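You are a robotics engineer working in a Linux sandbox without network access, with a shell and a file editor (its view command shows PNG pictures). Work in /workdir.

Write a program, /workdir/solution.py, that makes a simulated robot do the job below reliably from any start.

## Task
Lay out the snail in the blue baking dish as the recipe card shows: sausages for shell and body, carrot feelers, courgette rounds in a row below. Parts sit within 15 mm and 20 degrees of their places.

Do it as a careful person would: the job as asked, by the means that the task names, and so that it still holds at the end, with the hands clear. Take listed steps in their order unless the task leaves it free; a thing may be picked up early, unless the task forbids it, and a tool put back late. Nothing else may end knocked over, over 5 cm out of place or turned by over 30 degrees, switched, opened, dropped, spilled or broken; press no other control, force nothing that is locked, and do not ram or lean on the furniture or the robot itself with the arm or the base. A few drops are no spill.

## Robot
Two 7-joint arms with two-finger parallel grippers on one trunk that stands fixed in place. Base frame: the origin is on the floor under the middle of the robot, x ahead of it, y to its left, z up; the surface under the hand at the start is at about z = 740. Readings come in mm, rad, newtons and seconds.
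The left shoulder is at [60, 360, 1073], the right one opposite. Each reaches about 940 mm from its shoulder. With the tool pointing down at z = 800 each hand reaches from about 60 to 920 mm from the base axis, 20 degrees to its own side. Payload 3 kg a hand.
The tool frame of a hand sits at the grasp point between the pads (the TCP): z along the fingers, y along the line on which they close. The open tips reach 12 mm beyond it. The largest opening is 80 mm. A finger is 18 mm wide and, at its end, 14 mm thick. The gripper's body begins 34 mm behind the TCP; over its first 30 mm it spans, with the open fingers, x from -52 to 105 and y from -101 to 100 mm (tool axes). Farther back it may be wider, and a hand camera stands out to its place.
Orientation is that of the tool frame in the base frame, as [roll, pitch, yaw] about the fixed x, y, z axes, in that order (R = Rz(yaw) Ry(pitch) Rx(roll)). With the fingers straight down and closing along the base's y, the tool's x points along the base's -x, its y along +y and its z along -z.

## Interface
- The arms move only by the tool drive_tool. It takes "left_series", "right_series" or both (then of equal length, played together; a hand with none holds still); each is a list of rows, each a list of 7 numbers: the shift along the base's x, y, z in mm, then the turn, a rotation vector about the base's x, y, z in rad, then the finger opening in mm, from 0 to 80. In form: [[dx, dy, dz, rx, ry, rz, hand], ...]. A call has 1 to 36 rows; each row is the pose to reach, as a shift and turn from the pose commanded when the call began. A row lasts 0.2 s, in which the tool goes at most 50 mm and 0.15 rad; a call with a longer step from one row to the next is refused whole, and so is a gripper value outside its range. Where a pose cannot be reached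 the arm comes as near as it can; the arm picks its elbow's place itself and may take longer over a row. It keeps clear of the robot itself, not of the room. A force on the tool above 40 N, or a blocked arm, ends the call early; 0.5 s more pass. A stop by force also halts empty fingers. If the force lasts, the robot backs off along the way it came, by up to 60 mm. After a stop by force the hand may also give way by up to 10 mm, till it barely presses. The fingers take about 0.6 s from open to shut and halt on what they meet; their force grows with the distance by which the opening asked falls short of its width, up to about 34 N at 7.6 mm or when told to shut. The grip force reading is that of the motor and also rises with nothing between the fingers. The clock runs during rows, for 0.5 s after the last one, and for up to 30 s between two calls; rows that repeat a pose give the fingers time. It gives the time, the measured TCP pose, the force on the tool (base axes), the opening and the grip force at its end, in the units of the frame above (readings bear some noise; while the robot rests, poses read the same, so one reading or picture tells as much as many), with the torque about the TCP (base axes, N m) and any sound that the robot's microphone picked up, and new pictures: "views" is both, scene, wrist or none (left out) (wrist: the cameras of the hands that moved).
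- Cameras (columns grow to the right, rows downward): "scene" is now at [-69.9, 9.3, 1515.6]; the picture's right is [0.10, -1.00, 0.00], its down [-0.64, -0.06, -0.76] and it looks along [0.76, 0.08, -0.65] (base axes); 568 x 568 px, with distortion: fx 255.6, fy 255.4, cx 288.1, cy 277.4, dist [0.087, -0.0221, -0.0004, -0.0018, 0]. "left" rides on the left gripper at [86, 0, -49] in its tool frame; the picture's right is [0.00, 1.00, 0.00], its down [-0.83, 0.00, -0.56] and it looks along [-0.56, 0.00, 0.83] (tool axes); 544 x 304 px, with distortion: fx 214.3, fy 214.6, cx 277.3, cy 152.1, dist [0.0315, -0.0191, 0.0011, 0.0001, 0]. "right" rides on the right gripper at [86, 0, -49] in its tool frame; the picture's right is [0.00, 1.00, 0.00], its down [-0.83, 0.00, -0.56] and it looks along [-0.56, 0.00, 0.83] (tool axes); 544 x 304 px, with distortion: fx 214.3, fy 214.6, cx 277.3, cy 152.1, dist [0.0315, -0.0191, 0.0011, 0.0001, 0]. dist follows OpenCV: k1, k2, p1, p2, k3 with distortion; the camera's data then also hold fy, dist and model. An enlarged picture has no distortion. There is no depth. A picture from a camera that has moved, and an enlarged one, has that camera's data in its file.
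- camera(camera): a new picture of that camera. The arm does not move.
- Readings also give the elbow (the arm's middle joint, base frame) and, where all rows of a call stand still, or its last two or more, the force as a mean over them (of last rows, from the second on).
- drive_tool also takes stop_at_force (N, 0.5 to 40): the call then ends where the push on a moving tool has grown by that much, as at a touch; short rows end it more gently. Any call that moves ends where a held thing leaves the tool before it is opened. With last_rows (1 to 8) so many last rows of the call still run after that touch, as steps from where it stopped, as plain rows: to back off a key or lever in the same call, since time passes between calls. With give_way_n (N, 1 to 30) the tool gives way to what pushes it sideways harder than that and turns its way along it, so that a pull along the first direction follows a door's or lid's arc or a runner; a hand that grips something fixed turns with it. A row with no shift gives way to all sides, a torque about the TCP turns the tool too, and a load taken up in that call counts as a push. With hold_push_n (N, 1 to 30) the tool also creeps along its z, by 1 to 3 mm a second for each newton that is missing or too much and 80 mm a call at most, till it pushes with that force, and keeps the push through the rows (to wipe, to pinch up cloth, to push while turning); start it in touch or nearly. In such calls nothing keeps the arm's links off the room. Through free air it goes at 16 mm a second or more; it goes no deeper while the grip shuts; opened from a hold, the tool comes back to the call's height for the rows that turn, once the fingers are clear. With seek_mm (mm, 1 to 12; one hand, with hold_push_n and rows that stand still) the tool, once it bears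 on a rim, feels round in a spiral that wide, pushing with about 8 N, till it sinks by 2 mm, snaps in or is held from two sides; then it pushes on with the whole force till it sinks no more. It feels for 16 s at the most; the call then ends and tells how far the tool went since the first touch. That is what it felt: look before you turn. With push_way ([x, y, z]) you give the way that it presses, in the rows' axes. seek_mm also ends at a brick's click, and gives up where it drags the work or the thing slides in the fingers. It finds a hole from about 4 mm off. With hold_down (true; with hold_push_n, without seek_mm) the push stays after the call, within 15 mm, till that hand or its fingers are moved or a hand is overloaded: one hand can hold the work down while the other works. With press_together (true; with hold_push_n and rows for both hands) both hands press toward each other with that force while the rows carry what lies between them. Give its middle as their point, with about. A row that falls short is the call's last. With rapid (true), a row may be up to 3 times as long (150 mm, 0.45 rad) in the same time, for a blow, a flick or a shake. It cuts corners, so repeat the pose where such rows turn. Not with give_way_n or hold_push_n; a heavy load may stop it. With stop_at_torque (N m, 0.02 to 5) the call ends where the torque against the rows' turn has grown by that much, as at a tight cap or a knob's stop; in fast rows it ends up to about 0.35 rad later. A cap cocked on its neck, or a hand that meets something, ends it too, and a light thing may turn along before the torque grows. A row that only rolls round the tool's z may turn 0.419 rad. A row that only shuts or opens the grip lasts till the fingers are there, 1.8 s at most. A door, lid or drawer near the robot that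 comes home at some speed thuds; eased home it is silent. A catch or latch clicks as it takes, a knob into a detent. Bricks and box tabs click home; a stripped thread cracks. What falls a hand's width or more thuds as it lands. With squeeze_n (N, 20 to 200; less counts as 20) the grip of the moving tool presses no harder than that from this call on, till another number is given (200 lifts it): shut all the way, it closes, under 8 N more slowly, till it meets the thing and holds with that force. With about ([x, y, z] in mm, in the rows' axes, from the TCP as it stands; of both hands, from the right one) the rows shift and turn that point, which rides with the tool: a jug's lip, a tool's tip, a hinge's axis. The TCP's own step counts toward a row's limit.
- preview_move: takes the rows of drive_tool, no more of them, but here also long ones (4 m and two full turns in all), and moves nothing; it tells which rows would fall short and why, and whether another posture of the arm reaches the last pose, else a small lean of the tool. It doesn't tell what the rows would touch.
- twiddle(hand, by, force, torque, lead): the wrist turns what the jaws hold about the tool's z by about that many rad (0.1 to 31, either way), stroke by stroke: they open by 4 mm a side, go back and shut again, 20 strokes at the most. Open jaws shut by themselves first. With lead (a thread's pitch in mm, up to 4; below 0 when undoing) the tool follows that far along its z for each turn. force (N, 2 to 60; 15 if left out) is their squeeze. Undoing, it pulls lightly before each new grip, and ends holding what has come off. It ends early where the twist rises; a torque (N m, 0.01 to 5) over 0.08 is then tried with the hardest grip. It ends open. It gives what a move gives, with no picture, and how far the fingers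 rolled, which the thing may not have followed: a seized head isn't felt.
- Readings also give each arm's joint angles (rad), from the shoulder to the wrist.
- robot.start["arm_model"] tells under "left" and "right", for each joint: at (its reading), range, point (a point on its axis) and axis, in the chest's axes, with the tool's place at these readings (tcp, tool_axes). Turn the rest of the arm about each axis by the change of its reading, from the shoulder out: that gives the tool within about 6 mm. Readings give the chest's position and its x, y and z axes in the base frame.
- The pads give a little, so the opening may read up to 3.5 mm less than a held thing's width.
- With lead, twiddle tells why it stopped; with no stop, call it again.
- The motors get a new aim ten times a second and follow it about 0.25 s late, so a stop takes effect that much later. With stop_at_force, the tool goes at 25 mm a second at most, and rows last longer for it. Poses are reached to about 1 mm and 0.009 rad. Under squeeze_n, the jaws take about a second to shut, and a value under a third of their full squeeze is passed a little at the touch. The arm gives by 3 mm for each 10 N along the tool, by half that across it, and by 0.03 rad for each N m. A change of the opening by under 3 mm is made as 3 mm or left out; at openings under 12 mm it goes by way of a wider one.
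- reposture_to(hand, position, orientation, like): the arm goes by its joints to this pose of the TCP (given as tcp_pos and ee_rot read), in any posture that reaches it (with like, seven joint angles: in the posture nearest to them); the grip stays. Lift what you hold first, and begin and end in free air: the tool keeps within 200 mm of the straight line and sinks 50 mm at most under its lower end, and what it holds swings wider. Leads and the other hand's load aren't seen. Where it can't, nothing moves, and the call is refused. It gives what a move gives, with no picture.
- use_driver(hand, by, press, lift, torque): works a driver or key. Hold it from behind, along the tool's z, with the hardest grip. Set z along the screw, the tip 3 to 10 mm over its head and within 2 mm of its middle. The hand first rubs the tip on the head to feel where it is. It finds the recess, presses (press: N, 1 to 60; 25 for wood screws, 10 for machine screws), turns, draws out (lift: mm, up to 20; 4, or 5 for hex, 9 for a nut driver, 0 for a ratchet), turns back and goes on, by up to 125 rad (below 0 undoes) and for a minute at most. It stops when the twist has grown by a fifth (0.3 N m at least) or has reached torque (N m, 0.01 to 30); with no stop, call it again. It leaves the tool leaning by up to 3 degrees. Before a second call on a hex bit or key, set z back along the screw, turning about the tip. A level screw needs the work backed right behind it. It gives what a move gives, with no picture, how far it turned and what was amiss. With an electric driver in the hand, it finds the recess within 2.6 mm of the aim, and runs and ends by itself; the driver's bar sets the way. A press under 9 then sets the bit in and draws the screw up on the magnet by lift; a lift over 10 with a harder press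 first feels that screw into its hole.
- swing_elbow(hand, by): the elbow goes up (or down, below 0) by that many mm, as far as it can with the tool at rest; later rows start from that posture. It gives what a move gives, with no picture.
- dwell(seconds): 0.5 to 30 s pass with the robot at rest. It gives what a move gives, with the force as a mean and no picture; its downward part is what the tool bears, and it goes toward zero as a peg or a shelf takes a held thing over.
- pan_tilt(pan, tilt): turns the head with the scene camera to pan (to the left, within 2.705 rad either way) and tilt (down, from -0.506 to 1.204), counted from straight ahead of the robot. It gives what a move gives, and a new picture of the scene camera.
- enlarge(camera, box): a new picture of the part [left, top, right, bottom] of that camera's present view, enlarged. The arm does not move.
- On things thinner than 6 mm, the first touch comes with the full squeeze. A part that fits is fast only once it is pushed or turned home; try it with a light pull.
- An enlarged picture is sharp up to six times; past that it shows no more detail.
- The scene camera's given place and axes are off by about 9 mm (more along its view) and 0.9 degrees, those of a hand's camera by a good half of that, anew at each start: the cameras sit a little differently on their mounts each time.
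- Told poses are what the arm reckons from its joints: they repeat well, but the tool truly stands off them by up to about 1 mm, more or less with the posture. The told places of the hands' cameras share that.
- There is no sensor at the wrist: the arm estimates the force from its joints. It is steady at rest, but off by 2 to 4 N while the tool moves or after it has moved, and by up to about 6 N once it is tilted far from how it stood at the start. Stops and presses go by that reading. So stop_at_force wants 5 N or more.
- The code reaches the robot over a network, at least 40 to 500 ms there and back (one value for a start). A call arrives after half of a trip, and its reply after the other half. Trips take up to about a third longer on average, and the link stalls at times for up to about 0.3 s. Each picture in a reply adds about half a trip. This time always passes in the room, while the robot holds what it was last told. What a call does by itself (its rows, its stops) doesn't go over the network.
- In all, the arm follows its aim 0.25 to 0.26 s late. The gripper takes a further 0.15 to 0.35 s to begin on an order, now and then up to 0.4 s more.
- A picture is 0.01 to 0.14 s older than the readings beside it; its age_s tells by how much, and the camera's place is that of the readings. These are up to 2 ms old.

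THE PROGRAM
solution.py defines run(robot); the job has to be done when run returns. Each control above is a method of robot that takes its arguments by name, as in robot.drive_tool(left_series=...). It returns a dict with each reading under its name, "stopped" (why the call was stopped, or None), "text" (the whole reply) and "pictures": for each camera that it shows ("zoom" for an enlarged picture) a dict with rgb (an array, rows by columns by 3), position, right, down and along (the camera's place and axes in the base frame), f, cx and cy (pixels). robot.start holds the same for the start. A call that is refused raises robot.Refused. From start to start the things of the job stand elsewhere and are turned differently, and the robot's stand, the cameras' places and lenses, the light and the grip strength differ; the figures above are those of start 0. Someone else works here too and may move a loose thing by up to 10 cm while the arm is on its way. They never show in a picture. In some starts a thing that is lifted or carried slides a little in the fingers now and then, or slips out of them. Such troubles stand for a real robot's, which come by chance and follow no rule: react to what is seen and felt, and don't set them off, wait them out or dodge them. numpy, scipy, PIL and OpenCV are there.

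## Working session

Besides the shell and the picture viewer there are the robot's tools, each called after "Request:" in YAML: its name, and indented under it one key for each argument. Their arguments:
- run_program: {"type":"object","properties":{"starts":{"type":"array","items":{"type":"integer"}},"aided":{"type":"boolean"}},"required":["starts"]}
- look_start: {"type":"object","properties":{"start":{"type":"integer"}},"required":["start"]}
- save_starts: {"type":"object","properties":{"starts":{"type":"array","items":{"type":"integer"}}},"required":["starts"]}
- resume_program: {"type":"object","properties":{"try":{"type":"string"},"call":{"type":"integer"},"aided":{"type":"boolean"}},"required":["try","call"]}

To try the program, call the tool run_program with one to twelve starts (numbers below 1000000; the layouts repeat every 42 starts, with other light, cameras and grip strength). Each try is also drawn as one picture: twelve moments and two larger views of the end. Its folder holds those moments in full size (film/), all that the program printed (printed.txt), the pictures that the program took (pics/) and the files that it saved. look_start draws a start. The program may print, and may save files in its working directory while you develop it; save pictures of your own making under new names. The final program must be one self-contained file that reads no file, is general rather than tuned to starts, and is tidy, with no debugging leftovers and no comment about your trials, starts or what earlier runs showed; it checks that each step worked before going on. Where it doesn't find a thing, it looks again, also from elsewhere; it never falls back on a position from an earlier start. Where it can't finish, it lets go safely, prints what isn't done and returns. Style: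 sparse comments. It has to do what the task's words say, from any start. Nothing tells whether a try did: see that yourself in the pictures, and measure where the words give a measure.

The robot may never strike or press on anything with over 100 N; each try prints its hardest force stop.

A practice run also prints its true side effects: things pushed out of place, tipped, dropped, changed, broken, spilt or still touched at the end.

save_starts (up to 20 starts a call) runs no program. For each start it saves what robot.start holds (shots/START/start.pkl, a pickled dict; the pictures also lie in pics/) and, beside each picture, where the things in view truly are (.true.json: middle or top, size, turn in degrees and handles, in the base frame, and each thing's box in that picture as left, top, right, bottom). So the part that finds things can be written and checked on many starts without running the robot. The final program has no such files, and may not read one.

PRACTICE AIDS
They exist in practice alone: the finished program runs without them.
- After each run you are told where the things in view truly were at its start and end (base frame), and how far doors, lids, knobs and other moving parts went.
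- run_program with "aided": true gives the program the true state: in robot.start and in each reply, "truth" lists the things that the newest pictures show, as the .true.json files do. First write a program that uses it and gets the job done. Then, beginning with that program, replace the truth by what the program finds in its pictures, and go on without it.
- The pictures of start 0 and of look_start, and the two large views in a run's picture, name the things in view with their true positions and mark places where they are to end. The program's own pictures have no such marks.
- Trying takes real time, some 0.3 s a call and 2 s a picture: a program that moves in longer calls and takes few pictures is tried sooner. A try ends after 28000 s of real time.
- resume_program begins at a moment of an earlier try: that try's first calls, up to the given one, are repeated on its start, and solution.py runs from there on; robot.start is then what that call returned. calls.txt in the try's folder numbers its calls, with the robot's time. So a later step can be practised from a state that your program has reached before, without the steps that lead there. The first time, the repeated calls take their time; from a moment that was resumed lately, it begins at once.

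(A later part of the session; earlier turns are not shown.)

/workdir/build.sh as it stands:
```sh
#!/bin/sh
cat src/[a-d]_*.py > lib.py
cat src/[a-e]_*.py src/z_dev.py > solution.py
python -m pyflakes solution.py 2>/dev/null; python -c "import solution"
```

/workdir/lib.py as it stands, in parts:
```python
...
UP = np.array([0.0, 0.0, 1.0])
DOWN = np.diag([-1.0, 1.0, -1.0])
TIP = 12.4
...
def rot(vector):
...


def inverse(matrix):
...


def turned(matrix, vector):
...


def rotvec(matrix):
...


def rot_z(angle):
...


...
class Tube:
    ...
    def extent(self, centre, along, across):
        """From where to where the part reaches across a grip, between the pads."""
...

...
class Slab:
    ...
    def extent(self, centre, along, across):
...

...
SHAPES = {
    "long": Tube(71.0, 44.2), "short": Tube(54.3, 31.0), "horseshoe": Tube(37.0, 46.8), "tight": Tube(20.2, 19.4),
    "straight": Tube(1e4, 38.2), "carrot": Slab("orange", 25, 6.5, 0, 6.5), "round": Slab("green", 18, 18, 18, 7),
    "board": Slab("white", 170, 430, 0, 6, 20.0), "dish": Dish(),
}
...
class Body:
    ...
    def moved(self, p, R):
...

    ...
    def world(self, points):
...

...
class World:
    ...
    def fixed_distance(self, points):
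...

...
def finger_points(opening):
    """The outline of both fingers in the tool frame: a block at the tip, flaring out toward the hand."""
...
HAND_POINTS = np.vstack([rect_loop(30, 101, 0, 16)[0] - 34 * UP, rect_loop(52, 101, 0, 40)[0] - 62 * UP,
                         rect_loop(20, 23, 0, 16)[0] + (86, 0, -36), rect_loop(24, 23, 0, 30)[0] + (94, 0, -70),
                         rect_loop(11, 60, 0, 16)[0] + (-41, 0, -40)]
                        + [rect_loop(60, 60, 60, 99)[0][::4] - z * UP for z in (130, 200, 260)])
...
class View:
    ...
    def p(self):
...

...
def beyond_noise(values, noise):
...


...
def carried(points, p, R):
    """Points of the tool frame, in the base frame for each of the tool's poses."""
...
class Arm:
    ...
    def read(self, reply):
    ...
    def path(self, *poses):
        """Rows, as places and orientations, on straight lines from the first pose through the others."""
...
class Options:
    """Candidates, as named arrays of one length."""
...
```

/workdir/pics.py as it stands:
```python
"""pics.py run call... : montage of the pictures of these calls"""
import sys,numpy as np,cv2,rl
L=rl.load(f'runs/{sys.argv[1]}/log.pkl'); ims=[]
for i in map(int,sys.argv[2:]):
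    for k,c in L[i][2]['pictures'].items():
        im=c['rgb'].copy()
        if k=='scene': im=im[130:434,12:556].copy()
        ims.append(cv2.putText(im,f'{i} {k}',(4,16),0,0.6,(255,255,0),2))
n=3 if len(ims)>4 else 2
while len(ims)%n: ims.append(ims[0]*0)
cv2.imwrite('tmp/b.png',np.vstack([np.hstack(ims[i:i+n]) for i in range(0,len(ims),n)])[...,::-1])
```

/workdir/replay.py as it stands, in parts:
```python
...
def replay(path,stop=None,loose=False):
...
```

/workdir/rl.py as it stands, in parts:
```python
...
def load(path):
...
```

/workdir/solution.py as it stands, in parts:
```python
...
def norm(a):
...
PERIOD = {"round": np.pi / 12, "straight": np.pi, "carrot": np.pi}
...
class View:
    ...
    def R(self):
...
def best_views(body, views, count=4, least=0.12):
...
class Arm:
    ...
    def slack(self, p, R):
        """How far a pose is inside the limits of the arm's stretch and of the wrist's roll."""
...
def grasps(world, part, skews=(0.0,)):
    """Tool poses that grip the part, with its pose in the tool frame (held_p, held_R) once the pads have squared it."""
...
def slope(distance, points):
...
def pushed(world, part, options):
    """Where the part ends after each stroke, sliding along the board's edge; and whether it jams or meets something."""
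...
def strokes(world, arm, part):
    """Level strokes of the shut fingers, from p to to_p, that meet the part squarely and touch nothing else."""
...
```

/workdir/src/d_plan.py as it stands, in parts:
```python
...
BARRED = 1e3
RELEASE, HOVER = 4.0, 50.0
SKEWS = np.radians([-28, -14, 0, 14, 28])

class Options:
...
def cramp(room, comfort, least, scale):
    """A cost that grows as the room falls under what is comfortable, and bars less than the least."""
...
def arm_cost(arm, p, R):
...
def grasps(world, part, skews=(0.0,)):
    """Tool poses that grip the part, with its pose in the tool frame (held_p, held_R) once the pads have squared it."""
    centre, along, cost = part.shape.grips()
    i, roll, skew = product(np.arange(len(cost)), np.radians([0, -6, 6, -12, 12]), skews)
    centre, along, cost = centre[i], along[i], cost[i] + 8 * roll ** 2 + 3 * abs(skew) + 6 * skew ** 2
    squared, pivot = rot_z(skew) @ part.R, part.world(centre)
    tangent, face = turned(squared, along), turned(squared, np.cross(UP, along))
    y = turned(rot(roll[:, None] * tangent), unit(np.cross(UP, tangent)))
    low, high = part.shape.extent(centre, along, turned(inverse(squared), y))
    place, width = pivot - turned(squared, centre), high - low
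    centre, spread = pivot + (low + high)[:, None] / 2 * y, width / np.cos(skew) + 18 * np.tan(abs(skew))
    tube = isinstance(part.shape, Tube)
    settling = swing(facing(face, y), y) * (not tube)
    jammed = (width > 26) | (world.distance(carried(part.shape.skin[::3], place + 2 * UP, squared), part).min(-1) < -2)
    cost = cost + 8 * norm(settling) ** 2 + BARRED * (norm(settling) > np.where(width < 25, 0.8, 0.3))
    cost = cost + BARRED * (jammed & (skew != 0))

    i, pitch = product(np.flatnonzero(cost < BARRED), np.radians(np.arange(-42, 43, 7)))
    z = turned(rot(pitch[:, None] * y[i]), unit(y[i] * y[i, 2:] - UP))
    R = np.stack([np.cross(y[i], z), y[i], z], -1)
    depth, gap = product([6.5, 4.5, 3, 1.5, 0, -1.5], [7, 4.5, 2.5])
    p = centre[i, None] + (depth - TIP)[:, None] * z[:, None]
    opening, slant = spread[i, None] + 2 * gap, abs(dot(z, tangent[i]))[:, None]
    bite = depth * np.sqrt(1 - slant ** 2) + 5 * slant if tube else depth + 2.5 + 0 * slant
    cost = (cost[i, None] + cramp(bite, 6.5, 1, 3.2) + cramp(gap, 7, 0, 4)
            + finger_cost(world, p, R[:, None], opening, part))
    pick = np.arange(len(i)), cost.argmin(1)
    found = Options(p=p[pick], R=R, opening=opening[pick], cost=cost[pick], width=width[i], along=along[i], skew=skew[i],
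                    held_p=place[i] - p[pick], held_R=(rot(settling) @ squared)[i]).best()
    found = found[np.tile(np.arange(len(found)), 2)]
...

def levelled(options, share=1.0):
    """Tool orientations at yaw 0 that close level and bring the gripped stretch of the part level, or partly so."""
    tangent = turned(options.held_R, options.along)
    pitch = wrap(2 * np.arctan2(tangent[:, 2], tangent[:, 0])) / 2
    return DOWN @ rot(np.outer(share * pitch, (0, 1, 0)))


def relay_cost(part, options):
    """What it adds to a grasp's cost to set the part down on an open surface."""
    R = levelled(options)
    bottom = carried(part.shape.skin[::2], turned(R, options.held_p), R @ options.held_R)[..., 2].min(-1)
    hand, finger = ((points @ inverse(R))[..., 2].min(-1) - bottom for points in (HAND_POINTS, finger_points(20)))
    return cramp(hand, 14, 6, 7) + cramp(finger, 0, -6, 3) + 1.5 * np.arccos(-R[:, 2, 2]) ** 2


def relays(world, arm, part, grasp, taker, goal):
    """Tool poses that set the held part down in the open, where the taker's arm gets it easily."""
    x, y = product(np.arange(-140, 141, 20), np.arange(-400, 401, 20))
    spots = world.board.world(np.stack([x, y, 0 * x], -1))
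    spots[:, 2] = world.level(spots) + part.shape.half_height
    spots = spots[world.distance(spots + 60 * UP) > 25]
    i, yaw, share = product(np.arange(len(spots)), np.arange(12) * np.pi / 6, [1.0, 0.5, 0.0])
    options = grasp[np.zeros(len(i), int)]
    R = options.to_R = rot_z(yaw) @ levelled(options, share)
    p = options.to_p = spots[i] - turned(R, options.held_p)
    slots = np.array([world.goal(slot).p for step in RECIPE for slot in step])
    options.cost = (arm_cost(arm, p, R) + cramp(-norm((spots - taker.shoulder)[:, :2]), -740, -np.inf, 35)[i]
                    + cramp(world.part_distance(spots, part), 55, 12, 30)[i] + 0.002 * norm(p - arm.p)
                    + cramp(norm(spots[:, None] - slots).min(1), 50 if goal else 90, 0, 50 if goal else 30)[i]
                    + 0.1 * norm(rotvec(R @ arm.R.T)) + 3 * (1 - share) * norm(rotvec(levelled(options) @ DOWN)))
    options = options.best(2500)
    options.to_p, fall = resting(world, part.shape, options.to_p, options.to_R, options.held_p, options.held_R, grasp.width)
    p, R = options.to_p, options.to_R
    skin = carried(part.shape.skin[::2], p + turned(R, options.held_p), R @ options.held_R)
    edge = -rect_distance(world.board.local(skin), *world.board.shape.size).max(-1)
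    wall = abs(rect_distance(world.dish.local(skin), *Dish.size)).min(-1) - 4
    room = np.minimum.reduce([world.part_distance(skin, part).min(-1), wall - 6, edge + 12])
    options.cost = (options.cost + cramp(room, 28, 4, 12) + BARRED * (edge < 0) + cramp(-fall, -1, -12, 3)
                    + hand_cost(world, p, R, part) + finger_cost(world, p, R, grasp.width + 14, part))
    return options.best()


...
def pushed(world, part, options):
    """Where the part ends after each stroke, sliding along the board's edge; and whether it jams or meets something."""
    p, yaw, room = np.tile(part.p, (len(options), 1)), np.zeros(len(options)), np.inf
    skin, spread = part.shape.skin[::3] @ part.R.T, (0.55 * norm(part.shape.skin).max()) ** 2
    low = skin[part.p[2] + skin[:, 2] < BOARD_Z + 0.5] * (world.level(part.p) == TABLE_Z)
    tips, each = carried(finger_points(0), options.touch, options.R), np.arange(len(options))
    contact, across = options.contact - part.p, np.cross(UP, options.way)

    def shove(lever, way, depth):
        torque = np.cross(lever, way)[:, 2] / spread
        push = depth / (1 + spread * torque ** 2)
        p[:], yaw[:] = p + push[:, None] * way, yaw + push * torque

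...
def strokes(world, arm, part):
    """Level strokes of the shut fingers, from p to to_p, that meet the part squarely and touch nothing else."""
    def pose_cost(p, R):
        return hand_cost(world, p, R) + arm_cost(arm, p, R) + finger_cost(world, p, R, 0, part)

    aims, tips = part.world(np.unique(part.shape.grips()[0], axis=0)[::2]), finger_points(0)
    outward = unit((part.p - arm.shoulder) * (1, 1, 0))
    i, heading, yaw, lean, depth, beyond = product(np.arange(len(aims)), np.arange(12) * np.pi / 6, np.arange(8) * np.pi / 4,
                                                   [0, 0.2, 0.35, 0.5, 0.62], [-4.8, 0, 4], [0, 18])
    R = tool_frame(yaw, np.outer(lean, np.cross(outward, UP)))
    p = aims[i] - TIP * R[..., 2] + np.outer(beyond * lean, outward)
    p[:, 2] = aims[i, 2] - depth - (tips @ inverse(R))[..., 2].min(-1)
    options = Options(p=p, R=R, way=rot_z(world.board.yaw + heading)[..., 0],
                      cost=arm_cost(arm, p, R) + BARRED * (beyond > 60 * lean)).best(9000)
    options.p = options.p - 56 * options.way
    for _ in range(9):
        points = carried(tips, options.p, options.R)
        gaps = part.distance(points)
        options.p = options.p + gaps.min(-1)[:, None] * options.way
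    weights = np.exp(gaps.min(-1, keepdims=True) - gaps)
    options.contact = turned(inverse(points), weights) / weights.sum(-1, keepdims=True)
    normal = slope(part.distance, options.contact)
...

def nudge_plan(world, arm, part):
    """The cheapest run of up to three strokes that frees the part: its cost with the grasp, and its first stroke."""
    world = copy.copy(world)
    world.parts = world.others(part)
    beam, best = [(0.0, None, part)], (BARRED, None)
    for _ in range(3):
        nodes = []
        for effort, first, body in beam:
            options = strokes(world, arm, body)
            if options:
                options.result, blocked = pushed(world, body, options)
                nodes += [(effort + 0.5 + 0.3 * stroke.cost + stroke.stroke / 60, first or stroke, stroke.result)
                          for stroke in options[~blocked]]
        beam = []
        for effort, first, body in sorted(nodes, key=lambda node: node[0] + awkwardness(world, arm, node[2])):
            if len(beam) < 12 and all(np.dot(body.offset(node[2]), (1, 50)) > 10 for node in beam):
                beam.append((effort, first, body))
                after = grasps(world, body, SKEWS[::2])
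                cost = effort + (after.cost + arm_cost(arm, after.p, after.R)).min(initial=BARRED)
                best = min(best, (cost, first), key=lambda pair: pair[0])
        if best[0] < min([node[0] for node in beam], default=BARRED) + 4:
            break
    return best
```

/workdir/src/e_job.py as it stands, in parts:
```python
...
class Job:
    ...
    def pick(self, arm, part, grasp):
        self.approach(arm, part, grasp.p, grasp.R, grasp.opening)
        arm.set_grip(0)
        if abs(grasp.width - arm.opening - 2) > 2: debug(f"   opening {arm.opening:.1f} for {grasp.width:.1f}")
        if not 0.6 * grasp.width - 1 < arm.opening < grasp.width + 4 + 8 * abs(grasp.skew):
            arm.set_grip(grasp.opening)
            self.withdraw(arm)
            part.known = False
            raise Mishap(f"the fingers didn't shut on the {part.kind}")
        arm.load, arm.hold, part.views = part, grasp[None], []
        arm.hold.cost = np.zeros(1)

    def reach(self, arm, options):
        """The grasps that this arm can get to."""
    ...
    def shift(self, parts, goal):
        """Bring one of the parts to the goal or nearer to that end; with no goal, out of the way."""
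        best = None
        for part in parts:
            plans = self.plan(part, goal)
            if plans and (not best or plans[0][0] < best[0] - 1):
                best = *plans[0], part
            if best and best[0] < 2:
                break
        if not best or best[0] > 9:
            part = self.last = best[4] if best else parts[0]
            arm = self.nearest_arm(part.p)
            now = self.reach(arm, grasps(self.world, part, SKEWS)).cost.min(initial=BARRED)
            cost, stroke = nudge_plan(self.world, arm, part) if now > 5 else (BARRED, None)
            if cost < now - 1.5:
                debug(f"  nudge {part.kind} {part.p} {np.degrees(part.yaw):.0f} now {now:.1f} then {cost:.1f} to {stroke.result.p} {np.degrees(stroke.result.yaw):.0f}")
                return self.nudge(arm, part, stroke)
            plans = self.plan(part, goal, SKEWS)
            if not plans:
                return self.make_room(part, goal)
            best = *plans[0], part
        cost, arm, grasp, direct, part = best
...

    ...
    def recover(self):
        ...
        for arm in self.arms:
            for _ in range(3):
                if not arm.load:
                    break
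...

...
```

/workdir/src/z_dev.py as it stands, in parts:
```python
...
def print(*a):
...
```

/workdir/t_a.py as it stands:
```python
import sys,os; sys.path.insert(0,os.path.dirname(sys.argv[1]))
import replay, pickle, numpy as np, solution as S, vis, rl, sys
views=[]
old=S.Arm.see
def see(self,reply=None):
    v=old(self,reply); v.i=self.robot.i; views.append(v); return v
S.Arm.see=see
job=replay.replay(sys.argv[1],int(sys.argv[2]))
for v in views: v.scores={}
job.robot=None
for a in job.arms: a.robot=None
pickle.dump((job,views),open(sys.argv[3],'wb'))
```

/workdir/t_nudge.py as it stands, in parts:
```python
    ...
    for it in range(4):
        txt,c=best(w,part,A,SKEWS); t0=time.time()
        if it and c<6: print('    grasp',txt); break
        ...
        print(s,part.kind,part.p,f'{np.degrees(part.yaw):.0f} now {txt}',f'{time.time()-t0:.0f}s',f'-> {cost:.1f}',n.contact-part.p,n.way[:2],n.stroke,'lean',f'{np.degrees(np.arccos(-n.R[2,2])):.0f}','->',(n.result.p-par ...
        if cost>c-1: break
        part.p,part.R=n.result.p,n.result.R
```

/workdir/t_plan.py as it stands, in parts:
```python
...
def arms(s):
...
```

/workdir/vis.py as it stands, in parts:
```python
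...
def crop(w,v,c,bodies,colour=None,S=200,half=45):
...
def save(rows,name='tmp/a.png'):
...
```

```bash
cd /workdir; python pics.py 017_start7 115 116 151 155 158; python rl.py runs/017_start7/log.pkl 114 118 | cut -c1-260;  python rl.py runs/017_start7/log.pkl 151 156 | cut -c1-200; grep -B1 -A3 "\[11[03]\]" runs/017_start7/debug.txt | cut -c1-150 | head
```

```text
114 left 25 [-14.1   -0.69 -14.66  -0.69  -0.17  -2.22  65.7 ] {} [588.2, 485.8, 822.6] [-3.049, 0.084, 0.819] 65.9 
115 left 10 [-5.   -0.22 -5.4  -0.05 -0.12 -0.83 65.7 ] {'views': 'wrist'} [583.7, 484.3, 818.2] [-3.135, 0.01, 0.007] 65.9 
116 left 4 [  0.1    1.13 -50.39  -0.    -0.    -0.01  65.7 ] {'stop_at_force': 8} [583.9, 483.4, 810.4] [-3.126, 0.01, 0.009] 65.9 
117 left 2 [-0.4   2.94  6.5  -0.02 -0.01 -0.03 65.7 ] {} [583.9, 483.7, 813.3] [-3.126, 0.012, 0.009] 65.9 
151 left 25 [ 35.75  10.43 -77.59   0.63  -0.32  -1.76   0.  ] {'views': 'wrist'} [871.1, 515.4, 802.3] [-3.009, -0.606, -0.044] 0.4 
152 left 4 [ 28.66   6.01 -40.65   0.    -0.     0.     0.  ] {'stop_at_force': 8} [899.7, 521.0, 761.8] [-3.011, -0.606, -0.044] 0.4 
153 left 3 [ 20.1  -34.49  -0.01   0.    -0.     0.     0.  ] {'stop_at_force': 12} [919.7, 487.4, 762.6] [-3.011, -0.607, -0.044] 0.4 
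154 left 2 [-1.92  3.29 -0.25  0.   -0.    0.    0.  ] {} [918.4, 490.0, 761.3] [-3.011, -0.608, -0.035] 0.4 
155 left 4 [-18.39  -3.39  66.18   0.     0.    -0.     0.  ] {'views': 'wrist'} [900.0, 486.8, 827.7] [-3.009, -0.611, -0.044] 0.4 
[109]    relay costs [1.9 2.7 2.  2.  1.9 2.8]
[113] ('tight', -24.0, 34.8, -90) try 2
[113]   left takes tight [579.  485.7 761. ] tilt 0 cost 1.1 direct True lean 0
[116]    stop at [583.9 483.4 810.4] for [583.5 486.3 766.9]
[117] !! Trouble: the fingers met something above the tight.
[123] ('tight', -24.0, 34.8, -90) try 3
```

View /workdir/tmp/b.png

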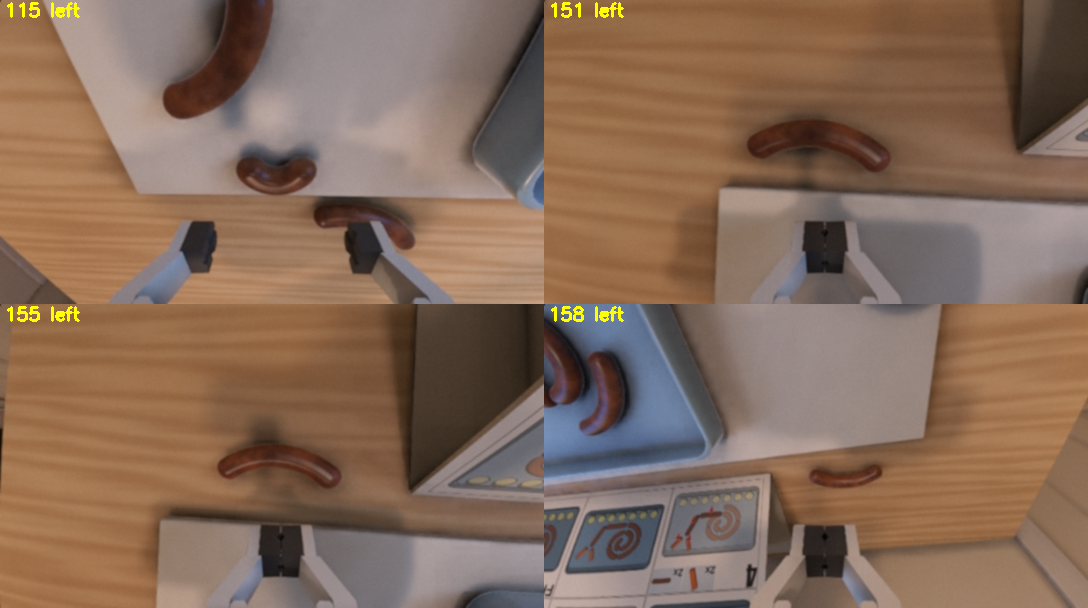

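```bash
cd /workdir; cat > t_coll.py <<'E'
import sys,os; sys.path.insert(0,os.path.dirname(sys.argv[1]))
import numpy as np,replay,solution as S,pickle,copy
cases=[]; cur={}
nd=S.Job.nudge; sh=S.Job.shift
def bare(p):
    q=p.moved(p.p,p.R); q.views=[]; return q
def hook(self,arm,part,stroke):
    w=copy.copy(self.world); w.parts=[bare(p) for p in self.world.parts if p is not part]
    st=S.Options(**{k:v for k,v in vars(stroke).items() if k!='result'})
    cur.update(w=w,before=bare(part),stroke=st,pred=bare(stroke.result),part=part); return nd(self,arm,part,stroke)
def hook2(self,parts,goal):
    if cur:
        cur['after']=bare(cur.pop('part')); cases.append(dict(cur)); cur.clear()
        pickle.dump(cases,open('tmp/nudge_%s.pkl'%sys.argv[1].split('/')[1],'wb'))
    return sh(self,parts,goal)
S.Job.nudge=hook; S.Job.shift=hook2
job=replay.replay(sys.argv[1],int(sys.argv[2]) if len(sys.argv)>2 else None); print(len(cases))
E
grep -c nudge runs/01[4-7]*/debug.txt | grep -v ":0"; export OMP_NUM_THREADS=1; (python t_coll.py runs/016_start12/log.pkl; python t_coll.py runs/017_start7/log.pkl) 2>&1 | grep -v Trouble & (python t_coll.py runs/016_start13/log.pkl; python t_coll.py runs/016_start7/log.pkl 142 ) 2>&1 | grep -v Trouble; wait
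```

```text
runs/015_start3/debug.txt:2
runs/016_start12/debug.txt:1
runs/016_start13/debug.txt:2
runs/016_start7/debug.txt:3
runs/017_start7/debug.txt:5
1
5
2
log ended
2
```

```bash
cd /workdir; export OMP_NUM_THREADS=1; python t_coll.py runs/015_start3/log.pkl 2>&1 | tail -1; cat > t_f.py <<'E'
import pickle,glob,numpy as np,solution as S
from solution import *
np.set_printoptions(suppress=True,precision=1,linewidth=200)
for f in sorted(glob.glob('tmp/nudge_*.pkl')):
  for c in pickle.load(open(f,'rb')):
    b,a,st=c['before'],c['after'],c['stroke']; n=slope(b.distance,st.contact); per=PERIOD.get(b.kind,2*np.pi)
    dy=lambda x: np.degrees((x.yaw-b.yaw+per/2)%per-per/2)
    r,bl=pushed(c['w'],b,st[None])
    print(f[10:-4],b.kind,b.p,f'tilt {np.degrees(b.tilt):.0f} nz {n[2]:.2f} lever {np.cross(st.contact-b.p,st.way)[2]:.0f}',st.way[:2],st.stroke,'| pred',(r[0].p-b.p)[:2],f'{dy(r[0]):.0f}',int(bl[0]),'| real',(a.p-b.p),f'{dy(a):.0f}')
E
python t_f.py
```

```text
2Traceback (most recent call last):
  File "/workdir/t_f.py", line 8, in <module>
    r,bl=pushed(c['w'],b,st[None])
         ~~~~~~^^^^^^^^^^^^^^^^^^^
  File "/workdir/solution.py", line 1077, in pushed
    tips, each = carried(finger_points(0), options.touch, options.R), np.arange(len(options))
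                                           ^^^^^^^^^^^^^
AttributeError: 'Options' object has no attribute 'touch'
```

```bash
cd /workdir; sed -i "s/^    r,bl=pushed/    st.touch=st.p+6*st.way; st.stroke=norm(st.to_p-st.touch); r,bl=pushed/" t_f.py; python t_f.py; python - <<'E'
import pickle,solution
c=pickle.load(open('tmp/nudge_015_start3.pkl','rb')); print(list(vars(c[0]['stroke'])))
E
```

```text
015_start3 carrot [ 859.1 -172.1  746.5] tilt 0 nz 0.00 lever 9 [-1. -0.] 11.99999999999997 | pred [-8.7 -2.5] 19 0 | real [-9.3  1.3  0. ] 7
015_start3 carrot [ 849.8 -170.8  746.5] tilt 0 nz 0.00 lever 8 [-0.5 -0.9] 12.000000000000014 | pred [ -1.9 -11. ] 6 0 | real [-1.5 -9.7  0. ] 3
016_start12 long [857.8 269.5 749. ] tilt 0 nz 0.84 lever -3 [0.5 0.9] 34.000000000000014 | pred [18.5 28. ] -7 0 | real [16.3 27.5 -0. ] -0
016_start13 short [487. 329. 749.] tilt 0 nz 0.50 lever 13 [-0.9  0.5] 34.00000000000001 | pred [-27.2  15.7] 13 0 | real [-27.3  14.9   0. ] 9
016_start13 straight [ 862.2 -166.7  749. ] tilt 0 nz 0.62 lever 8 [-0. -1.] 100.00000000000001 | pred [ 25.5 -86.7] 37 0 | real [  4.7 -96.1   0. ] 3
016_start7 long [906.9 491.9 746.7] tilt 2 nz 0.81 lever -21 [0.5 0.9] 34.00000000000004 | pred [ 9.5 28.3] -15 0 | real [17.  32.   2.3] -5
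016_start7 long [923.9 523.9 749. ] tilt 0 nz 0.76 lever -39 [1. 0.] 11.999999999999977 | pred [ 4.1 -1. ] -11 0 | real [ 6.6  0.2 -0. ] -6
017_start7 long [906.9 491.9 746.5] tilt 3 nz 0.81 lever -25 [0.5 0.9] 33.999999999999986 | pred [ 7.5 27.8] -16 0 | real [17.  32.7  2.5] -6
017_start7 long [923.9 524.6 749. ] tilt 0 nz 0.63 lever 16 [ 0.5 -0.9] 33.99999999999999 | pred [  9.4 -28.5] 20 0 | real [ 16.4 -29.3  -0. ] 2
017_start7 carrot [849.3 -71.9 758.5] tilt 0 nz -0.00 lever -2 [-0.9 -0.5] 34.00000000000001 | pred [-29.4 -14.2] -24 0 | real [-29.5  -7.6  -0. ] -6
017_start7 carrot [897.7 -91.8 755.4] tilt 22 nz 0.19 lever 18 [ 0. -1.] 34.0 | pred [  3.1 -12.5] 57 0 | real [ 6.5 -4.7 -1. ] 28
017_start7 carrot [904.3 -96.5 754.3] tilt 20 nz 0.08 lever 21 [ 0. -1.] 11.999999999999995 | pred [-0.8 -4.1] 22 0 | real [ 2.4 -2.2 -0.2] 6
['p', 'R', 'way', 'cost', 'contact', 'stroke', 'to_p', 'stroke_cost']
```

```bash
cd /workdir; export OMP_NUM_THREADS=1; grep -n "round" runs/017_start11/debug.txt | sed -n 6,12p | cut -c1-140; python t_a.py runs/017_start11/log.pkl 78 tmp/j11.pkl | tail -1; cat > t_b.py <<'E'
import pickle, numpy as np, solution as S, vis
from solution import *
np.set_printoptions(suppress=True,precision=1,linewidth=200)
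job,views=pickle.load(open('tmp/j11.pkl','rb')); w=job.world
t=min(w.parts,key=lambda p:norm(p.p[:2]-(900,-227))); print(t.kind,t.p,t.known,np.degrees(t.tilt),t.R[:,2]*100,w.board.p,[(q.kind,q.p) for q in w.parts if 0<norm(q.p-t.p)<120])
vs=best_views(t,views,5)
vis.save([[vis.crop(w,v,t.p,[t],S=260,half=70) for v in vs]])
G=grasps(w,t); arm=job.arms[1]; sl=arm.slack(G.p,G.R); print(len(G))
for k in np.argsort(-sl)[:5]: print(f'{G.cost[k]:.1f} slack {sl[k]:.0f}',G.p[k],'z',G.R[k][:,2]*100,'y',G.R[k][:,1]*100)
print(len(strokes(w,arm,t)))
E
python t_b.py
```

```text
7:[50]   right takes round [ 710.7 -276.6  759. ] tilt 0 cost 0.5 direct True lean 0
9:[57]   right takes round [ 799.8 -312.8  759. ] tilt 0 cost 0.7 direct True lean 7
10:[64] !! Trouble: the round can't be gripped.
11:[68] ('round', -150, -95.3, 0) try 2
12:[68] !! Trouble: the round can't be gripped.
13:[72] ('round', -150, -95.3, 0) try 3
14:[72] !! Trouble: the round can't be gripped.
log ended
round [ 900.9 -226.6  753.8] False 28.79797969758719 [48.2  0.8 87.6] [721.1  68.6 746. ] [('carrot', array([ 796.3, -184.3,  758.5])), ('carrot', array([ 872.9, -341.1,  758.5]))]
138
3.8 slack 29 [ 894.6 -228.6  766. ] z [ 45.4  14.5 -87.9] y [ 13.7 -98.6  -9.2]
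3.8 slack 23 [ 895.4 -230.4  766. ] z [ 39.1  27.2 -87.9] y [ 41.8 -90.4  -9.4]
2.0 slack 19 [ 896.8 -230.2  763.3] z [ 37.3  32.9 -86.7] y [ 36.9 -91.  -18.7]
2.3 slack 14 [ 896.6 -228.3  765.3] z [ 34.3  13.4 -93. ] y [ 13.7 -98.6  -9.2]
2.9 slack 14 [ 896.6 -228.3  765.3] z [ 34.3  13.4 -93. ] y [-13.7  98.6   9.2]
85
```

View /workdir/tmp/a.png

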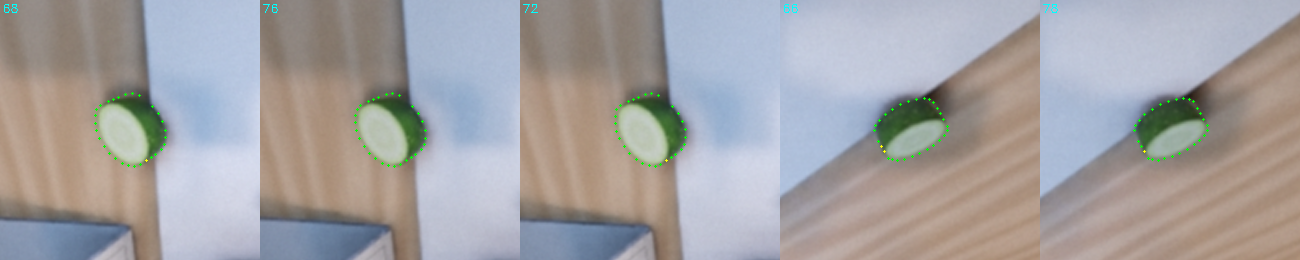

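```bash
cd /workdir; python - <<'E'
p='src/d_plan.py'; s=open(p).read()
def rep(a,b):
    global s
    assert s.count(a)==1,a
    s=s.replace(a,b)
rep("SKEWS = np.radians([-28, -14, 0, 14, 28])","SKEWS = np.radians([-42, -21, 0, 21, 42])")
rep('''    place, width = pivot - turned(squared, centre), high - low
    centre, spread = pivot + (low + high)[:, None] / 2 * y, width / np.cos(skew) + 18 * np.tan(abs(skew))
''','''    first, last = part.shape.extent(centre, tangent @ part.R, y @ part.R)
    width, spread, middle = high - low, last - first, pivot + (first + last)[:, None] / 2 * y
    place = middle - (low + high)[:, None] / 2 * y - turned(squared, centre)
''')
rep("    p = centre[i, None] + (depth - TIP)","    p = middle[i, None] + (depth - TIP)")
rep('''def levelled(options, share=1.0):''','''def levelled(options, share):''')
rep('''    return DOWN @ rot(np.outer(share * pitch, (0, 1, 0)))
''','''    return DOWN @ rot(np.outer(share * pitch, (0, 1, 0))), 3 * (1 - share) * abs(pitch)
''')
rep('''bring the gripped stretch of the part level, or partly so."""''','''level the part by that share; and the cost of the rest."""''')
old=s[s.index("def relay_cost("):s.index("def relays(")]
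rep(old,'''def relay_cost(part, options):
    """What it adds to a grasp's cost to set the part down on an open surface."""
    costs = []
    for share in (1.0, 0.5):
        R, cost = levelled(options, share)
        bottom = carried(part.shape.skin[::2], turned(R, options.held_p), R @ options.held_R)[..., 2].min(-1)
        hand, finger = ((points @ inverse(R))[..., 2].min(-1) - bottom for points in (HAND_POINTS, finger_points(20)))
        costs.append(cost + cramp(hand, 14, 6, 7) + cramp(finger, 0, -6, 3) + 1.5 * np.arccos(-R[:, 2, 2]) ** 2)
    return np.minimum(*costs)


''')
rep('''    R = options.to_R = rot_z(yaw) @ levelled(options, share)
''','''    R, slanting = levelled(options, share)
    R = options.to_R = rot_z(yaw) @ R
''')
rep(" + 3 * (1 - share) * norm(rotvec(levelled(options) @ DOWN)))"," + slanting)")
rep('''    skin, spread = part.shape.skin[::3] @ part.R.T, (0.55 * norm(part.shape.skin).max()) ** 2
''','''    skin, spread = part.shape.skin[::3] @ part.R.T, (0.85 * norm(part.shape.skin).max()) ** 2
''')
rep('''    def shove(lever, way, depth):
        torque = np.cross(lever, way)[:, 2] / spread
''','''    def shove(lever, way, depth):
        torque = beyond_noise(np.cross(lever, way)[:, 2], 0.42 * np.sqrt(spread)) / spread
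''')
rep('''def nudge_plan(world, arm, part):
    """The cheapest run of up to three strokes''','''def freeing_cost(world, arm, part):
    """The cost of taking the part up and setting it down in the open."""
    options = grasps(world, part, SKEWS)
    options.cost = options.cost + arm_cost(arm, options.p, options.R)
    options = options.best()
    return (options.cost + relay_cost(part, options)).min() if options else BARRED


def nudge_plan(world, arm, part):
    """The cheapest run of up to four strokes''')
rep('''    for _ in range(3):
        nodes = []''','''    for _ in range(4):
        nodes = []''')
rep('''                after = grasps(world, body, SKEWS[::2])
                cost = effort + (after.cost + arm_cost(arm, after.p, after.R)).min(initial=BARRED)
                best = min(best, (cost, first), key=lambda pair: pair[0])
''','''                best = min(best, (effort + freeing_cost(world, arm, body), first), key=lambda pair: pair[0])
''')
rep("[-4.8, 0, 4], [0, 18])","[-4.8, 0, 3, part.shape.half_height - 2], [0, 18])")
rep(".best(9000)",".best(12000)")
open(p,'w').write(s)
p='src/e_job.py'; s=open(p).read()
rep("now = self.reach(arm, grasps(self.world, part, SKEWS)).cost.min(initial=BARRED)","now = freeing_cost(self.world, arm, part)")
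rep("if now > 5 else","if now > 6 else")
rep("< grasp.width + 4 + 8 * abs(grasp.skew):","< grasp.width + 4 + 20 * abs(grasp.skew):")
open(p,'w').write(s)
E
./build.sh; python t_f.py | cut -d'|' -f2,3; cat > t_d.py <<'E'
from t_c import *
w=pickle.load(open(f'tmp/w7.pkl','rb')); A=arms(7)
for p in w.parts: p.shape=SHAPES[p.kind]
p=min(w.parts,key=lambda p:norm(p.p[:2]-(905,492))); w.parts=[p]
for y in (494,524,560):
  for x in (915,925,940):
    out=[]
    for yaw in (-130,-110,-100,-90,-80,-70,-50):
        p.p,p.R=np.array((x,y,749.)),rot_z(np.radians(yaw))
        out.append('  -- ' if w.fixed_distance(p.world(p.shape.skin)+UP).min()<-1 else f'{min(freeing_cost(w,A[0],p),99):5.1f}')
    print(x,y,*out)
E
OMP_NUM_THREADS=1 python t_d.py
```

```text
 pred [-10.2  -1.5] 10 0 | real [-9.3  1.3  0. ] 7
 pred [ -2.5 -11. ] 5 0 | real [-1.5 -9.7  0. ] 3
 pred [17.  29.5] -0 0 | real [16.3 27.5 -0. ] -0
 pred [-27.4  16.2] 10 0 | real [-27.3  14.9   0. ] 9
 pred [  0.4 -99.9] 1 0 | real [  4.7 -96.1   0. ] 3
 pred [12.6 28.7] -8 0 | real [17.  32.   2.3] -5
 pred [ 6.7 -0.9] -8 0 | real [ 6.6  0.2 -0. ] -6
 pred [10.4 28.2] -11 0 | real [17.  32.7  2.5] -6
 pred [ 15.2 -29. ] 5 0 | real [ 16.4 -29.3  -0. ] 2
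 pred [-29.4 -17. ] -0 0 | real [-29.5  -7.6  -0. ] -6
 pred [  4.1 -19.1] 40 0 | real [ 6.5 -4.7 -1. ] 28
 pred [-0.2 -6.6] 15 0 | real [ 2.4 -2.2 -0.2] 6
915 494   --    --   99.0  99.0  12.5   --    -- 
925 494   --    7.8  11.4  99.0   8.9   7.9   -- 
940 494   4.4   8.6  99.0  99.0  99.0   9.4   4.9
915 524   --    --   12.1  99.0  12.8   --    -- 
925 524   --    7.6   8.5  99.0   9.5   8.6   -- 
940 524   4.8   9.0  99.0  99.0  99.0  12.1   5.5
915 560   --    --   12.0  14.7  13.2   --    -- 
925 560   --    7.4   8.4   9.0   9.9   9.6   -- 
940 560   3.3   6.0   9.1  99.0  99.0  99.0   6.4
```

```bash
cd /workdir; export OMP_NUM_THREADS=1; sed -i 's/txt,c=best(w,part,A,SKEWS); t0=time.time()/txt,c=best(w,part,A,SKEWS); c=freeing_cost(w,arm,part); txt+=f" free {c:.1f}"; t0=time.time()/; s/if cost>c-1:/if cost>c-1.5:/' t_nudge.py;  python t_nudge.py 0 1 2 > tmp/o1 2>&1 & python t_nudge.py 3 4 5 6 7 8 9 > tmp/o2 2>&1; wait; cat tmp/o1 tmp/o2
```

```text
7 long [905.6 492.1 749. ] -88 now none free 1000.0 60s -> 9.0 [-12.4  38.9   7.6] [1. 0.] 34 lean 36 -> [18.7 -1.8] -22
7 long [924.2 490.3 749. ] -110 now 8.7 skew -42 lean 21 free 8.9 39s -> 6.3 [-23.1 -40.9   7.6] [-0.  1.] 70 lean 20 -> [15.8 55.9] -26
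    grasp 2.4 skew 0 lean 35 free 2.8
7 long [924. 524. 749.] -96 now 8.5 skew -42 lean 35 free 9.0 41s -> 8.4 [-12.4 -49.5   2.4] [-0.  1.] 70 lean 29 -> [ 2.5 69.3] -3
7 long [932. 527. 749.] -100 now 8.5 skew -42 lean 35 free 9.0 98s -> 12.1 [-14.9 -31.6   7.4] [ 0. -1.] 12 lean 36 -> [ -0.6 -11.7] 1
12 long [857.7 269.2 749. ] 89 now none free 1000.0 49s -> 5.0 [13.  34.9  3. ] [-1. -0.] 12 lean 20 -> [ 3.1 -2.3] 22
12 long [860.8 266.9 749. ] 111 now none free 1000.0 22s -> 3.9 [-14.2  -4.7   5. ] [0.5 0.9] 34 lean 0 -> [17.1 29.2] -1
    grasp 1.9 skew 0 lean 15 free 2.0
13 short [487.  328.6 749. ] 90 now 7.3 skew -21 lean 18 free 7.4 24s -> 2.0 [5.9 1.5 5.2] [-1.  0.] 22 lean 11 -> [-22.   0.] 0
    grasp 1.0 skew 0 lean 6 free 1.0
13 straight [ 862.1 -166.6  749. ] 98 now none free 1000.0 22s -> 3.7 [-5.2 46.9  1.8] [-0. -1.] 100 lean 20 -> [   0. -100.] 0
    grasp 1.4 skew 0 lean 6 free 1.4
18 short [533.3 319.4 749. ] -101 now 4.9 skew 0 lean 18 free 5.0 40s -> 1.9 [13.1 14.2  4.9] [-1. -0.] 22 lean 0 -> [-19.7  -1.8] 9
    grasp 0.8 skew 0 lean 7 free 0.9
7 carrot [849.9 -72.3 758.5] 90 now 6.9 skew 0 lean 18 free 7.0 24s -> 2.6 [6.5 3.1 5.1] [-0.9 -0.5] 48 lean 29 -> [-41.6 -24. ] -0
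    grasp 0.7 skew 0 lean 7 free 0.7
7 carrot [897.1 -92.5 755.7] 163 now 5.2 skew 0 lean 24 free 6.6 20s -> 4.9 [-18.1  12.3  14.5] [ 0. -1.] 34 lean 29 -> [  3.7 -19.2] 41
    grasp 1.7 skew 0 lean 28 free 3.3
17 carrot [ 903.  -311.3  752.4] 63 now 5.3 skew 0 lean 22 free 5.3 21s -> 3.1 [-16.1 -14.2   7.9] [ 0.9 -0.5] 12 lean 20 -> [ 6.1 -2.2] 16
    grasp 2.2 skew 0 lean 28 free 2.2
```

Request:
resume_program:
  try: "runs/017_start7"
  call: 141

```text
start 7: the program ran to its end; ended at 1571 s after 209 calls; force stops 0; side effects: none; picture: runs/018_start7/film.png
truly, at the start (base frame, mm): tight curled sausage middle [530.0, 510.0, 752.0], turned 69.0 degrees; horseshoe sausage middle [775.0, 444.0, 761.0], turned -160.0 degrees; short curved sausage middle [651.0, 516.0, 761.0], turned 136.0 degrees; short curved sausage middle [730.0, 561.0, 761.0], turned -102.0 degrees; long curved sausage middle [908.0, 494.0, 749.0], turned -88.0 degrees; long curved sausage middle [515.0, 404.0, 749.0], turned -111.0 degrees; straight sausage middle [577.0, -204.0, 761.0], turned -109.0 degrees; straight sausage middle [863.0, -251.0, 761.0], turned 1.0 degrees; carrot stick middle [850.0, -72.0, 758.0], turned -90.0 degrees; carrot stick middle [897.0, -92.0, 756.0], turned 164.0 degrees; courgette round middle [785.0, -75.0, 759.0], turned -90.0 degrees; courgette round middle [791.0, -173.0, 759.0], turned 62.0 degrees; courgette round middle [705.0, -141.0, 759.0], turned 81.0 degrees; courgette round middle [781.0, -268.0, 755.0], turned -105.0 degrees; courgette round middle [543.0, 108.0, 756.0], turned -88.0 degrees; courgette round middle [514.0, -24.0, 747.0], turned 2.0 degrees
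truly, at the end (base frame, mm): tight curled sausage middle [755.0, 192.0, 767.0], turned 180.0 degrees; horseshoe sausage middle [737.0, 233.0, 767.0], turned -1.0 degrees; short curved sausage middle [793.0, 170.0, 767.0], turned -136.0 degrees; short curved sausage middle [717.0, 167.0, 767.0], turned 136.0 degrees; long curved sausage middle [933.0, 510.0, 749.0], turned -94.0 degrees; long curved sausage middle [785.0, 258.0, 767.0], turned -44.0 degrees; straight sausage middle [670.0, 155.0, 767.0], turned -90.0 degrees; straight sausage middle [710.0, 80.0, 767.0], turned -22.0 degrees; carrot stick middle [793.0, 82.0, 764.0], turned -162.0 degrees; carrot stick middle [781.0, 31.0, 764.0], turned 140.0 degrees; courgette round middle [627.0, 169.0, 765.0], turned -49.0 degrees; courgette round middle [625.0, 270.0, 765.0], turned 59.0 degrees; courgette round middle [625.0, 219.0, 765.0], turned -10.0 degrees; courgette round middle [624.0, 318.0, 765.0], turned -51.0 degrees; courgette round middle [624.0, 68.0, 765.0], turned -48.0 degrees; courgette round middle [626.0, 120.0, 765.0], turned -174.0 degrees
Trouble: the long can't be gripped.
Trouble: the long can't be gripped.
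Trouble: the long can't be gripped.
Trouble: the long can't be gripped.
Trouble: the long can't be gripped.
Trouble: the long can't be gripped.
Trouble: the long can't be gripped.
Trouble: the long can't be gripped.
Trouble: the long can't be gripped.
Trouble: the long can't be gripped.
Trouble: the long can't be gripped.
Trouble: the long can't be gripped.
Trouble: the long can't be gripped.
Not done: the long -85 mm right of and -28 mm above the dish's middle.
```

```bash
cd /workdir; grep -v "can't be\|try " runs/018_start7/debug.txt | cut -c1-170 | head -30
```

```text
[18]   nudge long [906.1 492.  749. ] -88 now 1000.0 then 9.4 to [923.2 507.3 749. ] -108
[82]   left takes short [652.2 514.4 761. ] tilt 0 cost 2.3 direct True lean 0
[86]    aim cost 1.8 shift [ 4. -2. -0.]
[89]   left takes short [730.3 558.9 761. ] tilt 0 cost 2.3 direct True lean 0
[93]    aim cost 2.1 shift [-4. -4. -0.]
[96]   left takes straight [ 576.6 -204.1  761. ] tilt 0 cost 0.5 direct True lean 0
[103]   right takes straight [ 862.2 -250.8  761. ] tilt 0 cost 1.2 direct True lean 14
[111]   nudge carrot [849.8 -72.3 758.5] 90 now 6.7 then 2.1 to [823.9 -87.6 758.5] 69
[119]   right takes carrot [825.2 -84.1 758.5] tilt 0 cost 3.1 direct True lean 21
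[123]    aim cost 1.6 shift [0. 0. 0.]
[126]   nudge carrot [897.8 -92.  755.5] 164 now 6.5 then 5.0 to [ 901.3 -111.1  755.5] -155
[134]   nudge carrot [901.5 -93.3 754.6] 166 now 10.8 then 5.5 to [ 904.5 -111.8  754.6] -152
[143]   right takes carrot [ 908.6 -100.6  753.6] tilt 18 cost 8.9 direct False lean 30
[146]    relay costs [2.8 3.2 2.8 2.8 2.8 2.8]
[148]    set-down stop [-0.5 -0.1 -1.8] 
[150]    track carrot [ 600.2 -153.4  758.5] known True 4.7 0.01
[150]   left takes carrot [ 595.5 -153.1  758.5] tilt 0 cost 0.5 direct True lean 7
[153]    track carrot [ 595.5 -153.1  758.5] known True 2.5 0.01
[156]    held True 0.54 [ 1.2 -0.   0.4] [-0.  10.6 -0. ] 12.2
[156]    relay costs [1.  1.  1.  1.  1.1 1.2]
[158]    set-down stop [-0.  -0.1  2.6] 
[160]    track carrot [ 600.5 -133.5  758.5] known False 0.0 0.00
[164]   left takes carrot [ 600.4 -135.2  758.5] tilt 0 cost 0.5 direct True lean 7
[169]    held True 0.53 [ 1.1 -0.   0.3] [-0.  11.2 -0. ] 12.2
[169]    relay costs [1.1 1.1 1.1 1.1 1.2 1.3]
[170]    held False 0.45 [0. 0. 0.] [-0.  0. -0.] 12.2
[171]    set-down stop [ 0.2 -0.5  3.1] 
[173]    track carrot [ 600.8 -133.9  758.5] known False 0.0 0.00
[177]   left takes carrot [ 601.1 -135.9  758.5] tilt 0 cost 0.5 direct True lean 7
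[182]    held False 0.35 [ 0. -0.  0.] [-0. -0. -0.] 12.2
```

```bash
cd /workdir; python pics.py 018_start7 19 23 26 156 169 170; python rl.py runs/018_start7/log.pkl 19 24 | cut -c1-230; tail -4 runs/018_start7/debug.txt | cut -c1-200
```

```text
19 right 23 [-237.16 -278.82   69.12    0.33    0.17   -2.29   80.  ] {} [551.4, -475.2, 998.5] [-3.112, 0.053, -2.436] 79.9 
20 right 8 [-71.94 -84.86  21.15   0.01   0.06  -0.7   80.  ] {} [479.9, -559.9, 1019.8] [3.138, 0.0, 3.14] 79.9 
21 left 26 [ 282.37  -39.34 -145.51    0.56   -0.15   -2.28    0.  ] {} [762.8, 521.1, 874.9] [2.854, -0.363, 0.857] 0.0 
22 left 11 [ 97.59 -13.77 -63.59   0.43  -0.09  -0.69   0.  ] {'views': 'wrist'} [859.9, 506.4, 811.0] [-3.033, -0.609, -0.037] 0.0 
23 left 4 [ 29.74   5.25 -40.69   0.    -0.     0.     0.  ] {'stop_at_force': 8} [889.5, 512.1, 770.4] [-3.035, -0.611, -0.037] 0.0 
[182]    held False 0.35 [ 0. -0.  0.] [-0. -0. -0.] 12.2
[209] END ro:2/0 ro:1/0 ro:2/0 ro:3/0 ro:1/0 ro:1/0 ro:3/0 ho:1/1 ti:2/1 lo:3/0 sh:4/1 sh:7/1 st:3/0 st:4/0 ca:2/0 ca:0/0 DISH 719.327179294867 167.96348620691998 0.0005508232053619229
[209] !! Not done: the long -85 mm right of and -28 mm above the dish's middle.
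[209] real 1563 s, cpu 550 s
```

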